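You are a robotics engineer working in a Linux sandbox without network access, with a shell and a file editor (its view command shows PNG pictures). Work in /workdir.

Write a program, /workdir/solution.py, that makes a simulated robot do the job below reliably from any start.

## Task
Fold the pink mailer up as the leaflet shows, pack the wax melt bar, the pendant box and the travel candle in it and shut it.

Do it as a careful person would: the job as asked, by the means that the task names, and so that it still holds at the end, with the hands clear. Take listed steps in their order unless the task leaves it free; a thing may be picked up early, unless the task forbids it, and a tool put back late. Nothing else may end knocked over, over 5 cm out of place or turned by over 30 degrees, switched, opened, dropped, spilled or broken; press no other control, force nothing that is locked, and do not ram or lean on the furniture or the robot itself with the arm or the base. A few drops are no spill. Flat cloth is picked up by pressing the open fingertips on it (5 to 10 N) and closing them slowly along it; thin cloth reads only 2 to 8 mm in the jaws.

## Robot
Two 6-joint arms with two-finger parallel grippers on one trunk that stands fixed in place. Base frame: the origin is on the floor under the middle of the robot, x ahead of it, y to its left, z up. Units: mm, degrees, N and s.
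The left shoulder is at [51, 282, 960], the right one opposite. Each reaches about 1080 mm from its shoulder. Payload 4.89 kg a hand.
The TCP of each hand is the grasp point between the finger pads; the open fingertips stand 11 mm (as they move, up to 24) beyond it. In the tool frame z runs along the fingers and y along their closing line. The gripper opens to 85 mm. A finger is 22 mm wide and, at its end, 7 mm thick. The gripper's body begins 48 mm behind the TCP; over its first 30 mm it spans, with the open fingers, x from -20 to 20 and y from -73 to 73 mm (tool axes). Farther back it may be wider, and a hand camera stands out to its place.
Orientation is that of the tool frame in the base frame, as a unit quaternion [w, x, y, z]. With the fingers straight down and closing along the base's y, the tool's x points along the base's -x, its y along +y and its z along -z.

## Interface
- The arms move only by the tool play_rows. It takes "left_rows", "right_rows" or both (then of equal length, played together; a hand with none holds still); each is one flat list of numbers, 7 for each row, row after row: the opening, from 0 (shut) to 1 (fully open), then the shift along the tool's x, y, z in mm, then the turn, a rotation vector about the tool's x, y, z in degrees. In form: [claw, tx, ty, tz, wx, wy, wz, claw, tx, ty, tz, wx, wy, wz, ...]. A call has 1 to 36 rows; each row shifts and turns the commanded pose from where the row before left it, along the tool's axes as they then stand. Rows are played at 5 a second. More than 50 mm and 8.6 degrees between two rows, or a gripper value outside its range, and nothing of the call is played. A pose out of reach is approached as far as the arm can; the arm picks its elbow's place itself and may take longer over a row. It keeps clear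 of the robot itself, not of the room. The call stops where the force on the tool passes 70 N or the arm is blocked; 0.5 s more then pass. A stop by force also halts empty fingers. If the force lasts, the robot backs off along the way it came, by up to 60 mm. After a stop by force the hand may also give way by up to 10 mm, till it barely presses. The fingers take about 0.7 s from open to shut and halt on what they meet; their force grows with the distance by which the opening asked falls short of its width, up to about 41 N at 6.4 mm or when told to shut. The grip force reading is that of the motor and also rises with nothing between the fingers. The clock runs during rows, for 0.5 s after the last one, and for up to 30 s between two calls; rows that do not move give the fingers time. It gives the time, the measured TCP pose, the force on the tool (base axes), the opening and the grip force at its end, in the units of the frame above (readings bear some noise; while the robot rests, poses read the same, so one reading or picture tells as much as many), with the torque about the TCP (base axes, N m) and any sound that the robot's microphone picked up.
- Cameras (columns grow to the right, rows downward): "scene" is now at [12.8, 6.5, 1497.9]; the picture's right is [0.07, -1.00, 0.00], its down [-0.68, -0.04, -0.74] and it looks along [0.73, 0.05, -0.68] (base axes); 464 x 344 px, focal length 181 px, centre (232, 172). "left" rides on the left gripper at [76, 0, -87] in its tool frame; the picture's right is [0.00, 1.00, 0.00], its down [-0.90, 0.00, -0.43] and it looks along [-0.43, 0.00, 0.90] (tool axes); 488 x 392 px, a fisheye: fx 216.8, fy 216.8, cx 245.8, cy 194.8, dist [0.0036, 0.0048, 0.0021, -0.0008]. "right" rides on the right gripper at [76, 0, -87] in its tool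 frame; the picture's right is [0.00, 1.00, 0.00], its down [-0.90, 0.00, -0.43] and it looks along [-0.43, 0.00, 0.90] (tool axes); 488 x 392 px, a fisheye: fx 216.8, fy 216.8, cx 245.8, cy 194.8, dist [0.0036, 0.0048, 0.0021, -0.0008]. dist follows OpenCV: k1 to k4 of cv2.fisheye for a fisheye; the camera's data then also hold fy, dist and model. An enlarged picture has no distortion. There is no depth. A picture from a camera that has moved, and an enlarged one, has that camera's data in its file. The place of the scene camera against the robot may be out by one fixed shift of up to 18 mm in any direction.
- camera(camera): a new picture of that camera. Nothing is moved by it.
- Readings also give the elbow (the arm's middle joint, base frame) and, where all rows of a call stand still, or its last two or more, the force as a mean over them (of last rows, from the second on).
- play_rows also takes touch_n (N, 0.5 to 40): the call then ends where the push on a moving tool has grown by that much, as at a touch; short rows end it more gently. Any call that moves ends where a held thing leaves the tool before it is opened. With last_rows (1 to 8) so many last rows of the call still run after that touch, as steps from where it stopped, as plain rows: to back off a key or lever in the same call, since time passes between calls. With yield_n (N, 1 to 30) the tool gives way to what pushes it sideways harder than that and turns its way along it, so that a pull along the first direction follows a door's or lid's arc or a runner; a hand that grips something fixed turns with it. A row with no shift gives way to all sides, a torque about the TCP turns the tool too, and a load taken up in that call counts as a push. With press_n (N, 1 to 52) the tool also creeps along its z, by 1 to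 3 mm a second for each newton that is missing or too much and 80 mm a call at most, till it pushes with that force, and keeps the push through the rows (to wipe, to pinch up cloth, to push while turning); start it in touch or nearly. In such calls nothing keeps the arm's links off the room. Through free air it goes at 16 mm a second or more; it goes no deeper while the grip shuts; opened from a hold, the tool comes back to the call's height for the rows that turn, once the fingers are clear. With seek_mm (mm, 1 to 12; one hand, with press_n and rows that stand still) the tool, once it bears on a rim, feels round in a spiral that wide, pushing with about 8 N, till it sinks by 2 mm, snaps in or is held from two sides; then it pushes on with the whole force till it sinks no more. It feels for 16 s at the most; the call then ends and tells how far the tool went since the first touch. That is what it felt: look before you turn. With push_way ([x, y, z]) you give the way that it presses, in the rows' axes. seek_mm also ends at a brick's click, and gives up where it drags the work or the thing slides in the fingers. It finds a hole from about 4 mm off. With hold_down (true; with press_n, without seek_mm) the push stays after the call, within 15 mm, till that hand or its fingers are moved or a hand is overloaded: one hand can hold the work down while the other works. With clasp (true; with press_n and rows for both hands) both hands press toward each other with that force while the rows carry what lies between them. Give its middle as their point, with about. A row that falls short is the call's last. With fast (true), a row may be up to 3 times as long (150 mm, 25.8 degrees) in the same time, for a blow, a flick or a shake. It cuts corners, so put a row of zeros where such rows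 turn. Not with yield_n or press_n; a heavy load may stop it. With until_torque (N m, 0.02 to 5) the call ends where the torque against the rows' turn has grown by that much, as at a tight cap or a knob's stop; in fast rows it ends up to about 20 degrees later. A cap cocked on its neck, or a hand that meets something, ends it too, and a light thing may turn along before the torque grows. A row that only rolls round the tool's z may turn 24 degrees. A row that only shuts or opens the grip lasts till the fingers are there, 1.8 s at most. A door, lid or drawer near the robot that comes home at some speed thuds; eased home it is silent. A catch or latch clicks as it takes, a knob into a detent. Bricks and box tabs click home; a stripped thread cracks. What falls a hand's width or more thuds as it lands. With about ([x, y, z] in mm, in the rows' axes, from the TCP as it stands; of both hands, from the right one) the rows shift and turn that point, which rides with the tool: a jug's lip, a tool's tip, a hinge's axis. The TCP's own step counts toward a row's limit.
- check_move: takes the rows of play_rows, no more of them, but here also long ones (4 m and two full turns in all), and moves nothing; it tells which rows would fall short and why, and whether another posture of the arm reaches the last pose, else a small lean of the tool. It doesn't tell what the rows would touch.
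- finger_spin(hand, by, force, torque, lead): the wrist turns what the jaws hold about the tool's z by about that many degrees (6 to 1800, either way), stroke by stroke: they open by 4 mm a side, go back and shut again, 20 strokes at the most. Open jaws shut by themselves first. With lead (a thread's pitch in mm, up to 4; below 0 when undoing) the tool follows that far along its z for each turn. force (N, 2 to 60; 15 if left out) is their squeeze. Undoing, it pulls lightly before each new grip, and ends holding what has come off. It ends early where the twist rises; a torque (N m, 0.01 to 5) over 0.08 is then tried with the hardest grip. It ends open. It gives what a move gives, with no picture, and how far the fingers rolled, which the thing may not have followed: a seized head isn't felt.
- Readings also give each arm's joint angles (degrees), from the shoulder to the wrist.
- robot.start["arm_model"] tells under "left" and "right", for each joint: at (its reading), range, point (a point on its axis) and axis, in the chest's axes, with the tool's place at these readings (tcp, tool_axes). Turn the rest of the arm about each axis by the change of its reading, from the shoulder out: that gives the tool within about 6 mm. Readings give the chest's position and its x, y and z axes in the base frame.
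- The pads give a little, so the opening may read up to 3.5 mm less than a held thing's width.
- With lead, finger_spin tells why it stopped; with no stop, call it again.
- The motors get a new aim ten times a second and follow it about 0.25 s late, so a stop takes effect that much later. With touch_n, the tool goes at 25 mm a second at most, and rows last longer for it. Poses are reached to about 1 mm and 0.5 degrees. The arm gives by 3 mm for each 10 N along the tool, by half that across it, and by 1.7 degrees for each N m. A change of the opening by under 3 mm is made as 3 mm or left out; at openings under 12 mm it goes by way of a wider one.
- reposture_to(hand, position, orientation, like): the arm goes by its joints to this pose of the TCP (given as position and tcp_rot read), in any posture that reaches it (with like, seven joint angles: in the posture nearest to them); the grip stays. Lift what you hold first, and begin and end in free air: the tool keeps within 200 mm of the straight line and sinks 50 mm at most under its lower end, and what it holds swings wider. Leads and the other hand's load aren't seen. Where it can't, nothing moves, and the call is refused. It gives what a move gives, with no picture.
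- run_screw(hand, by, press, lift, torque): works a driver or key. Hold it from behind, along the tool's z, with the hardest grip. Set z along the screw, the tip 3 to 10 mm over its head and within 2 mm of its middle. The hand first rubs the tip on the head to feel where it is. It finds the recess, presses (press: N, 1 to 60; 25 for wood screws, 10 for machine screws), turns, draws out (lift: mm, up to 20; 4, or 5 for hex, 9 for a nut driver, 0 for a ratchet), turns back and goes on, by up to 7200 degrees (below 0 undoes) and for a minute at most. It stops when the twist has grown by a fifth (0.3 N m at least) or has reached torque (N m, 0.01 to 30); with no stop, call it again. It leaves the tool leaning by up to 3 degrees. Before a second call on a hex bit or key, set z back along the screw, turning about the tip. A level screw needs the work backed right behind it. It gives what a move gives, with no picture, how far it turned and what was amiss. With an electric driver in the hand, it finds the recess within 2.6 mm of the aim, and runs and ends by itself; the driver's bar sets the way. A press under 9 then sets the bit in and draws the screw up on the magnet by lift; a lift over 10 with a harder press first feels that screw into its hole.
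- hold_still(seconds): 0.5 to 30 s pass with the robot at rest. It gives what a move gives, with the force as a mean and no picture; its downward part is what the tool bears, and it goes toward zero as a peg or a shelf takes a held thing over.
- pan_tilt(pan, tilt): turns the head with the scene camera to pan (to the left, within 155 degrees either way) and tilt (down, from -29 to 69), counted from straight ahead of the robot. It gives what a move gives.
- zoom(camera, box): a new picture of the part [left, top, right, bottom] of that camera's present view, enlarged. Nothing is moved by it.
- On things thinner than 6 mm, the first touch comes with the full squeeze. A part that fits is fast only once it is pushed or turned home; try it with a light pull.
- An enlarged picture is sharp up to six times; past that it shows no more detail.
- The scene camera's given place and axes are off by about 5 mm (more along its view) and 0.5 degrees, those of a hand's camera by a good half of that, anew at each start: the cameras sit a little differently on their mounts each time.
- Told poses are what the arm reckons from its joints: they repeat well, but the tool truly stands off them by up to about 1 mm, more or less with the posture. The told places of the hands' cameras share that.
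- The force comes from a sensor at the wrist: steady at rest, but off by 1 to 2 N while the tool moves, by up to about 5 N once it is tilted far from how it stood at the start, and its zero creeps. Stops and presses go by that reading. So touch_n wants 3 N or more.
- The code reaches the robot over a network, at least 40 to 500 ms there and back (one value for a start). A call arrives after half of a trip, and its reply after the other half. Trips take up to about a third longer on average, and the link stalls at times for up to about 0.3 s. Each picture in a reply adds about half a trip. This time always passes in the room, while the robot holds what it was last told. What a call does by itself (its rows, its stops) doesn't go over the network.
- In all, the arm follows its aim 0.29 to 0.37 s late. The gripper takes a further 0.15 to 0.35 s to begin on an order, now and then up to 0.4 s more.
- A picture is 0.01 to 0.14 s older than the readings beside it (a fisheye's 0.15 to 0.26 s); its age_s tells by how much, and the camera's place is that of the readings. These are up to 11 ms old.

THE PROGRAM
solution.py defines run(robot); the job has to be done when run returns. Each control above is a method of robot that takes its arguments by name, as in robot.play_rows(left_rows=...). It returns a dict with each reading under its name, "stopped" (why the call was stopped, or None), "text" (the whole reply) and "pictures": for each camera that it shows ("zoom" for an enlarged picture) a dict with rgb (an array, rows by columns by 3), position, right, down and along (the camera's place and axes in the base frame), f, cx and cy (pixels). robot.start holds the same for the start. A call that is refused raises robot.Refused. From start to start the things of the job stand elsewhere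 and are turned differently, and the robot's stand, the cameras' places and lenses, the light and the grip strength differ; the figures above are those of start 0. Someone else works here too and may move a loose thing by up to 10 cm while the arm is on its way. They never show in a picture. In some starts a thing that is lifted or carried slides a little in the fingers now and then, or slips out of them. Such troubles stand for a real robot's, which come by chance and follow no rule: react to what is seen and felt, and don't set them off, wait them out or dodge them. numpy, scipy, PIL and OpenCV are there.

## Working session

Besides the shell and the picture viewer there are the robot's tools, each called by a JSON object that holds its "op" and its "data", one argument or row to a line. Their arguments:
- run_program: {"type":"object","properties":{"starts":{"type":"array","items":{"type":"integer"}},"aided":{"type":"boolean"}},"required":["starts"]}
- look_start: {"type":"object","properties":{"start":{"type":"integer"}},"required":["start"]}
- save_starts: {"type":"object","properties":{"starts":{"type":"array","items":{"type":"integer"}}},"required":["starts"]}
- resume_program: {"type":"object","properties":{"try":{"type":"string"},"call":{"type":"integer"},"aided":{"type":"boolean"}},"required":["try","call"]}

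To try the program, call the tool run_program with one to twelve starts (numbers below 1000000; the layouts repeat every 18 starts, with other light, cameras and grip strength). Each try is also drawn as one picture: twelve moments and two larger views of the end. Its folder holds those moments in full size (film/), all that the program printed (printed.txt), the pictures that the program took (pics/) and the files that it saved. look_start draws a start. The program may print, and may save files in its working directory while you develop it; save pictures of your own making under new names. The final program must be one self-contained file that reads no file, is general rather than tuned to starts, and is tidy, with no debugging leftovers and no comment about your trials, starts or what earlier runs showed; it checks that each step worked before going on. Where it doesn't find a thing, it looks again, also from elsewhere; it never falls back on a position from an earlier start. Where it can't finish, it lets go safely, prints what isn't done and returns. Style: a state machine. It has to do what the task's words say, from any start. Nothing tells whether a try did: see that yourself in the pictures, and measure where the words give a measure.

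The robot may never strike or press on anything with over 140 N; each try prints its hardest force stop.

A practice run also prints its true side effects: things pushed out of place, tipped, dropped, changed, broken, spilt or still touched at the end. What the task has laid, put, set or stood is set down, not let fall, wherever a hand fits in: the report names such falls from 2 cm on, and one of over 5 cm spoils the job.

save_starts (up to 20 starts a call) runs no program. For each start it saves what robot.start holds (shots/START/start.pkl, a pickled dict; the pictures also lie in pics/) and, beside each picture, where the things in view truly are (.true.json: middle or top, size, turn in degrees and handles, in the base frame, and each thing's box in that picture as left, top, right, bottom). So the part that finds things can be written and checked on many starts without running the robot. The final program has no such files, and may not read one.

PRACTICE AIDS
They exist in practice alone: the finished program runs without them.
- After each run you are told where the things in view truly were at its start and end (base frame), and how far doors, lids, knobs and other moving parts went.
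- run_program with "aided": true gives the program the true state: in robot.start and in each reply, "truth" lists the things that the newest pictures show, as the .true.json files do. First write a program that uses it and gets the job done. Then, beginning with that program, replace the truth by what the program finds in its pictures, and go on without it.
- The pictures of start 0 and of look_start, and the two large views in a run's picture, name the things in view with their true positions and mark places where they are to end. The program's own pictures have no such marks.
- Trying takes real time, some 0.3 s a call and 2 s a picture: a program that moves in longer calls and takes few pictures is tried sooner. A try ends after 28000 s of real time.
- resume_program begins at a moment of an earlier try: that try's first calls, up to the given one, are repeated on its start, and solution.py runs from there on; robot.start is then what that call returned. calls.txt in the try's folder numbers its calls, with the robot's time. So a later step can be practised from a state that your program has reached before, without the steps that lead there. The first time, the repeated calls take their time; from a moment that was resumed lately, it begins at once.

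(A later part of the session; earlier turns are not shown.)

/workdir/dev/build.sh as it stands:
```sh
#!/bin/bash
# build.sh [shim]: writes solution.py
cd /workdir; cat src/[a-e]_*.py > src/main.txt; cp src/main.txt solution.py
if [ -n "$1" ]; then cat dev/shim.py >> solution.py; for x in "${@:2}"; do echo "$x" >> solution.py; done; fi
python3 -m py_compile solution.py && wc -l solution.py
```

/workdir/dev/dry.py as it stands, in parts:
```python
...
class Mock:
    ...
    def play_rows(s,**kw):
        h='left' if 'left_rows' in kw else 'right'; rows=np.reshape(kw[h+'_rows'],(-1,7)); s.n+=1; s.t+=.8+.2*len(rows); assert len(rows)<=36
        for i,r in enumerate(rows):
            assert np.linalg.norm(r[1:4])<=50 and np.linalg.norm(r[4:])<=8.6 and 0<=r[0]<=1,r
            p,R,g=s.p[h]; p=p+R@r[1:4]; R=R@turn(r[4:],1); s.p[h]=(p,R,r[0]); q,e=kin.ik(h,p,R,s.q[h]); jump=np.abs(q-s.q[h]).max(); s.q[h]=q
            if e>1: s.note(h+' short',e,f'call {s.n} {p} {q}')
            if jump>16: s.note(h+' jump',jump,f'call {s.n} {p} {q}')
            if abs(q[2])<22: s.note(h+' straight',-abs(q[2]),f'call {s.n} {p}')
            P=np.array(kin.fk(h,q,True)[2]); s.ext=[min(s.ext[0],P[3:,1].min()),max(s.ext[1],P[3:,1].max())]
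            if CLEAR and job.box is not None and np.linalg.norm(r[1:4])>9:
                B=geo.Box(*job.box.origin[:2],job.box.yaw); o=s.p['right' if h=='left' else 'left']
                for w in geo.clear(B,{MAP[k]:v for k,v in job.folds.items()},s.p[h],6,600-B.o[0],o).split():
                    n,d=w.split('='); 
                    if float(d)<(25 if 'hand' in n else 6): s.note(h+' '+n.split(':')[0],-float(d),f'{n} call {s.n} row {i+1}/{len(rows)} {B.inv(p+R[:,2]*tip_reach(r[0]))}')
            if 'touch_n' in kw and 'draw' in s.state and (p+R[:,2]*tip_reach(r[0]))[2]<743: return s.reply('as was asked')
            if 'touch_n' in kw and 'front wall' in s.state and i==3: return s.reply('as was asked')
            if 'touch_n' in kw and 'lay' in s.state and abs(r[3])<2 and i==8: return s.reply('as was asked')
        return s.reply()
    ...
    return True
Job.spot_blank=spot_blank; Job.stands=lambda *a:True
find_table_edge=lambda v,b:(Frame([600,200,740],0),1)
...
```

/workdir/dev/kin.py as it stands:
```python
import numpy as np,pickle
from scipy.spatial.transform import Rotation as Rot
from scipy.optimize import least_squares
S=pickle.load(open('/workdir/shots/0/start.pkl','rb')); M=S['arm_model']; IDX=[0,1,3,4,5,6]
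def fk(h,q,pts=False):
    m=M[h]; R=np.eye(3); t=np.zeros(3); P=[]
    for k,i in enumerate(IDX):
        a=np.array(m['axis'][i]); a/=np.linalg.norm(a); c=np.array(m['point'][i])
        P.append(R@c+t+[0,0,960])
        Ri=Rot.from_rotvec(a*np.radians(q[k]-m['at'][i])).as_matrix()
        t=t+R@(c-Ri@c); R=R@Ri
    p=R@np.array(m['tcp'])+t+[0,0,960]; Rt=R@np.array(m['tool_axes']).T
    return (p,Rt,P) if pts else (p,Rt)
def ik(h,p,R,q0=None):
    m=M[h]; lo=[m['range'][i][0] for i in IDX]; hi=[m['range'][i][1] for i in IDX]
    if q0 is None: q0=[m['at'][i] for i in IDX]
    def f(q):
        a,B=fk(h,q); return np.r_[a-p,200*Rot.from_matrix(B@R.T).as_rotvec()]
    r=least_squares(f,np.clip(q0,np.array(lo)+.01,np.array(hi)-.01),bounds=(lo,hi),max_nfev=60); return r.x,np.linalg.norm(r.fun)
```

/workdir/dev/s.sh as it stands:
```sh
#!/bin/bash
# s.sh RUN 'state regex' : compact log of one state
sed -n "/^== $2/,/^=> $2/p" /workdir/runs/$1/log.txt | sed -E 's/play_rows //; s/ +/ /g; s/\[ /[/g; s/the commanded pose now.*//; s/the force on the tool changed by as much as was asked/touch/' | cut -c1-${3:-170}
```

{"op": "resume_program", "data": {
  "try": "043_start205",
  "call": 317,
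  "aided": true
}}

```text
start 205: the program ran to its end; ended at 833 s after 26 calls; force stops 0; side effects: none; picture: runs/046_start205/film.png
truly, at the start (base frame, mm): pink mailer middle [735.0, 146.0, 741.0], turned -58.0 degrees; wax melt bar middle [860.0, -179.0, 752.0], turned -87.0 degrees; pink mailer inside top [739.0, 148.0, 743.0], turned -58.0 degrees; pendant box middle [775.0, -178.0, 752.0], turned -94.0 degrees; travel candle middle [690.0, -177.0, 752.0], turned -84.0 degrees; pink mailer left outer wall middle [667.0, 254.0, 741.0], turned to -0.0 degrees (shut 90.0, open 0.0); pink mailer left front ear middle [601.0, 196.0, 741.0], turned to -0.0 degrees (shut 90.0, open 0.0); pink mailer left wall top middle [647.0, 286.0, 741.0], turned to 0.0 degrees (shut 90.0, open 0.0); pink mailer left inner wall middle [628.0, 317.0, 741.0], turned to 0.0 degrees (shut 90.0, open 0.0); pink mailer front wall middle [661.0, 99.0, 741.0], turned to 0.0 degrees (shut 90.0, open 0.0); pink mailer left back ear middle [748.0, 289.0, 741.0], turned to 0.0 degrees (shut 90.0, open 0.0); pink mailer back wall middle [810.0, 193.0, 741.0], turned to -0.0 degrees (shut 90.0, open 0.0); pink mailer left lid wing middle [825.0, 330.0, 741.0], turned to 0.0 degrees (shut 90.0, open 0.0); pink mailer right front ear middle [723.0, 4.0, 741.0], turned to -0.0 degrees (shut 90.0, open 0.0); pink mailer lid middle [883.0, 240.0, 741.0], turned to -0.0 degrees (shut 90.0, open 0.0); order tray middle [775.0, -178.0, 745.0], turned -90.0 degrees
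truly, at the end (base frame, mm): pink mailer middle [697.0, 170.0, 741.0], turned -90.0 degrees; pink mailer right wall top middle [697.0, 80.0, 810.0], turned to 87.0 degrees (shut 90.0, open 0.0); pink mailer right outer wall middle [697.0, 76.0, 776.0], turned to 89.6 degrees (shut 90.0, open 0.0); pink mailer left wall top middle [697.0, 260.0, 810.0], turned to 88.2 degrees (shut 90.0, open 0.0); pink mailer right lid wing middle [699.0, 89.0, 782.0], turned to 93.6 degrees (shut 90.0, open 0.0); pink mailer left outer wall middle [697.0, 263.0, 776.0], turned to 89.6 degrees (shut 90.0, open 0.0); pink mailer left inner wall middle [697.0, 256.0, 776.0], turned to 91.2 degrees (shut 90.0, open 0.0); pink mailer lid middle [698.0, 170.0, 807.0], turned to 91.4 degrees (shut 90.0, open 0.0); order tray middle [781.0, -178.0, 745.0], turned -90.0 degrees; pink mailer front wall middle [643.0, 170.0, 775.0], turned to 89.4 degrees (shut 90.0, open 0.0)
truly, parts that move: pink mailer left outer wall turns from 90 (shut) to 0 (open) degrees: -0 at the start, -0 to 89.6 on the way, 89.6 at the end; pink mailer left front ear turns from 90 (shut) to 0 (open) degrees: -0 at the start, -0 to 89.5 on the way, 89.5 at the end; pink mailer left wall top turns from 90 (shut) to 0 (open) degrees: 0 at the start, 0 to 88.2 on the way, 88.2 at the end; pink mailer left inner wall turns from 90 (shut) to 0 (open) degrees: 0 at the start, 0 to 91.2 on the way, 91.2 at the end; pink mailer front wall turns from 90 (shut) to 0 (open) degrees: 0 at the start, 0 to 89.9 on the way, 89.4 at the end; pink mailer left back ear turns from 90 (shut) to 0 (open) degrees: 0 at the start, 0 to 89.5 on the way, 89.5 at the end; pink mailer back wall turns from 90 (shut) to 0 (open) degrees: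 -0 at the start, -0 to 91.1 on the way, 91 at the end; pink mailer left lid wing turns from 90 (shut) to 0 (open) degrees: 0 at the start, 0 to 96.1 on the way, 96 at the end
Did not manage to shut the lid (try 1).
The mailer is folded, packed and shut.
```

```bash
cd /workdir; dev/s.sh 046_start205 'shut the lid' 230 | sed -E 's/LFE=.*RI=[0-9]+\??//' | cut -c1-130
```

```text
== shut the lid (after call 317)
 318 757s l 7r tips[78.9 0.3 213.4] F[-0.4 -0.3 1.2] gap 42.8 grip 0 | RFE=90 RBE=90 F=90 B=89 RO=90 RT=87 RI=92 lid=-13 LW=96 RW=
 319 765s l 36r tips[-20.1 0. 103.6] F[-1.2 0.7 3.9] gap 43.6 grip 2 | RFE=90 RBE=90 F=90 B=89? RO=90 LT=88 RT=87 RI=92 lid=50 LW=
 320 770s l 18r tips[-46.7 0.6 83.8] F[2.9 -0.1 2. ] gap 43.2 grip 1 | RFE=90 RBE=90 F=89 B=89? RO=90 LT=88 RT=87 RI=92 lid=74 LW=
 321 773s l 15r tips[-47.3 0.4 82.2] F[0.9 1. 3.8] gap 44.0 grip 1 touch_n=20 | RFE=90 RBE=90 F=89 B=89? RO=90 LT=88 RT=87 RI=92 l
 322 780s hold_still | RFE=90 RBE=90 F=89 B=89? RO=90 LT=88 RT=87 RI=92 lid=80 LW=96 RW=94 T=98
 323 782s l 8r tips[-47.5 0.4 104.2] F[0.7 -0.2 -0.4] gap 43.2 grip 0 | RFE=90 RBE=90 F=89 B=89? RO=90 LT=88 RT=87 RI=92 lid=80 LW
 324 785s l 11r tips[-51.1 1. 257.7] F[0.8 0.1 -0.3] gap 43.2 grip 0 | RFE=90 RBE=90 F=89 B=91 RO=90 LT=88? RT=87 RI=92 lid=80 LW=
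 325 789s l 16r tips[-0.6 199.6 117.2] F[0.6 0.6 -2.9] gap 0.0 grip 22 | RFE=90 RBE=90 F=89 B=91 RO=90 LT=88 RT=87 RI=92 lid=80 LW
 326 789s camera |  lid=80 LW=96 RW=94 T=98
 327 791s l 7r tips[-19.9 179.9 249.6] F[0.2 -0.1 -0.7] gap 42.4 grip 0 |  lid=80 LW=96 RW=94 T=98
=> shut the lid: False 791s real 80  lid=80 LW=96 RW=94 T=98 box [697. 170.] 0 z741 t0 err [-0.5 -3.7 -0.2] 0.1
== shut the lid (after call 327)
 328 793s l 7r tips[-40.3 -0.7 100.6] F[-0.4 -0.1 0.3] gap 42.4 grip 0 |  lid=80 LW=96 RW=94 T=98
 329 795s l 4r tips[-47.5 -0. 83.3] F[1.2 0.5 0.1] gap 42.4 grip 0 |  lid=80 LW=96 RW=94 T=98
 330 798s l 15r tips[-50.6 0.4 71.4] F[1.7 -0.6 6.6] gap 43.2 grip 1 touch_n=20 |  lid=92 LW=96 RW=94 T=88
 331 806s hold_still |  lid=92 LW=96 RW=94 T=88
 332 808s l 8r tips[-51.5 0. 91.1] F[0.8 0.1 0.2] gap 42.4 grip 0 |  lid=92 LW=96 RW=94 T=88
 333 811s l 12r tips[-51.5 0.3 257.9] F[0.4 -0.2 -0.6] gap 42.4 grip 0 |  lid=91 LW=96 RW=94 T=88
 334 815s l 16r tips[0.2 200. 118.7] F[1. 0.7 -2.1] gap 0.0 grip 21 |  lid=91 LW=96? RW=94 T=88
 335 815s camera |  lid=91 LW=96? RW=94 T=88
 336 817s l 7r tips[-19.1 181.2 249.9] F[0.4 -0.2 -0.8] gap 42.8 grip 0 |  lid=91 LW=96 RW=94 T=88
=> shut the lid: True 817s real 140  lid=91 LW=96 RW=94 T=88 box [697. 170.] 0 z741 t0 err [-0.5 -3.7 -0.2] 0.1
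```

```bash
cd /workdir/dev; sed -n '60,200p' dry.py
```

```text
Arm.holds=lambda *a:True
def spot(v,it,region):
    s=job
    if region[2]<10: return region[0]
    if region[1]<50: return s.box.shifted(4,it.end*(ROOM-it.width/2 if 'push' in m.state or it.name not in m.state else 16),3)
    return Frame([*T[it.name]['centre'][:2],744],T[it.name]['yaw'])
m=Mock(); job=Job(m)
EXTRA=[state('set',lambda j:j.folds.update(lid=52,tuck=66) or True),state('retuck',Job.fold_tuck),state('reshut',Job.shut_lid)]
for st in STATES+EXTRA:
    m.state=st.name; m.log={}; ok=st.action(job,*st.arguments)
    if m.log or not ok or CLEAR: print(st.name,ok,round(m.t),*(f'\n     {k} {v[0]:.1f} {v[1]}' for k,v in m.log.items()))
    if 'take' in st.name: print('  lean',round(job.lean,1),round(np.degrees(np.arccos(-job.right.aim.axes[2,2]))))
print('layout',K,'time',m.t,'calls',m.n,'pics',m.pics,'wrist y',np.array(m.ext))
```

```bash
cd /workdir/dev; sed -i "s/Job.stands=lambda \*a:True/Job.measure_fold=lambda j,side,n:(j.inspect(side),j.folds[n])[1]/; s/^EXTRA=.*/EXTRA=[]/" dry.py; sed -i "s/^            if 'touch_n' in kw and 'front wall'/            if 'touch_n' in kw and ('set the box' in s.state or 'rim' in s.state) and i==11: return s.reply('as was asked')\n&/" dry.py; for k in 0 3 12; do python3 dry.py $k | grep -v lean | cut -c1-150; done; python3 dry.py 0 c | grep -A8 -E '^(set the box|pass the rim|roll the)' | cut -c1-120
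```

```text
take the wax melt bar True 460 
     right straight -14.8 call 132 [1007. -197.  775.]
roll the right side wall over True 329 
     right RI 1.4 RI:back+ call 84 row 1/36 [ -36. -214.  -16.]
lock the right side wall True 347
pass the front wall to the right hand True 362
roll the left side wall over True 396 
     left LI 1.4 LI:back- call 107 row 1/36 [-36. 214. -16.]
lock the left side wall True 414
set the box on the table True 442 
     left LO -5.0 LO:pad+ call 123 row 2/6 [-15. 110.  61.]
take the wax melt bar True 460 
     right straight -14.8 call 132 [1007. -197.  775.]
  lean 2.8 14Traceback (most recent call last):
  File "/workdir/dev/dry.py", line 70, in <module>
    m.state=st.name; m.log={}; ok=st.action(job,*st.arguments)
                                  ~~~~~~~~~^^^^^^^^^^^^^^^^^^^
  File "<string>", line 1142, in lay_in
  File "<string>", line 1131, in offset_in_hand
TypeError: spot() got an unexpected keyword argument 'least_share'
Traceback (most recent call last):
  File "/workdir/dev/dry.py", line 70, in <module>
    m.state=st.name; m.log={}; ok=st.action(job,*st.arguments)
                                  ~~~~~~~~~^^^^^^^^^^^^^^^^^^^
  File "<string>", line 1142, in lay_in
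  File "<string>", line 1131, in offset_in_hand
TypeError: spot() got an unexpected keyword argument 'least_share'
Traceback (most recent call last):
  File "/workdir/dev/dry.py", line 70, in <module>
    m.state=st.name; m.log={}; ok=st.action(job,*st.arguments)
                                  ~~~~~~~~~^^^^^^^^^^^^^^^^^^^
  File "<string>", line 1142, in lay_in
  File "<string>", line 1131, in offset_in_hand
TypeError: spot() got an unexpected keyword argument 'least_share'
Traceback (most recent call last):
  File "/workdir/dev/dry.py", line 70, in <module>
    m.state=st.name; m.log={}; ok=st.action(job,*st.arguments)
                                  ~~~~~~~~~^^^^^^^^^^^^^^^^^^^
  File "<string>", line 1142, in lay_in
  File "<string>", line 1131, in offset_in_hand
TypeError: spot() got an unexpected keyword argument 'least_share'
```

```bash
cd /workdir/dev; sed -i "s/def spot(v,it,region):/def spot(v,it,region,**k):/" dry.py; for k in 0 3 12; do python3 dry.py $k | grep -v lean | cut -c1-150; done; python3 dry.py 0 c | grep -A4 -E '^(pass the rim)' | cut -c1-120; cd ..; dev/build.sh shim
```

```text
take the wax melt bar True 460 
     right straight -14.8 call 132 [1007. -197.  775.]
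lay the wax melt bar in True 485 
     right straight -21.0 call 138 [ 999. -198.  798.]
layout 0 time 770.8000000000001 calls 236 pics 40 wrist y [-453.  725.]
layout 3 time 772.0000000000001 calls 236 pics 40 wrist y [-399.  786.]
pass the rim to the right hand True 662 
     right RO -5.0 RO:pad- call 206 row 2/6 [ -15. -110.   61.]
fold the left wing True 692
fold the tuck flap True 719
shut the lid True 757 
1454 solution.py
/workdir/dev/dry.py:72: RuntimeWarning: invalid value encountered in arccos
  if 'take' in st.name: print('  lean',round(job.lean,1),round(np.degrees(np.arccos(-job.right.aim.axes[2,2]))))
Traceback (most recent call last):
  File "/workdir/dev/dry.py", line 72, in <module>
    if 'take' in st.name: print('  lean',round(job.lean,1),round(np.degrees(np.arccos(-job.right.aim.axes[2,2]))))
                                                           ~~~~~^^^^^^^^^^^^^^^^^^^^^^^^^^^^^^^^^^^^^^^^^^^^^^^^^
ValueError: cannot convert float NaN to integer
```

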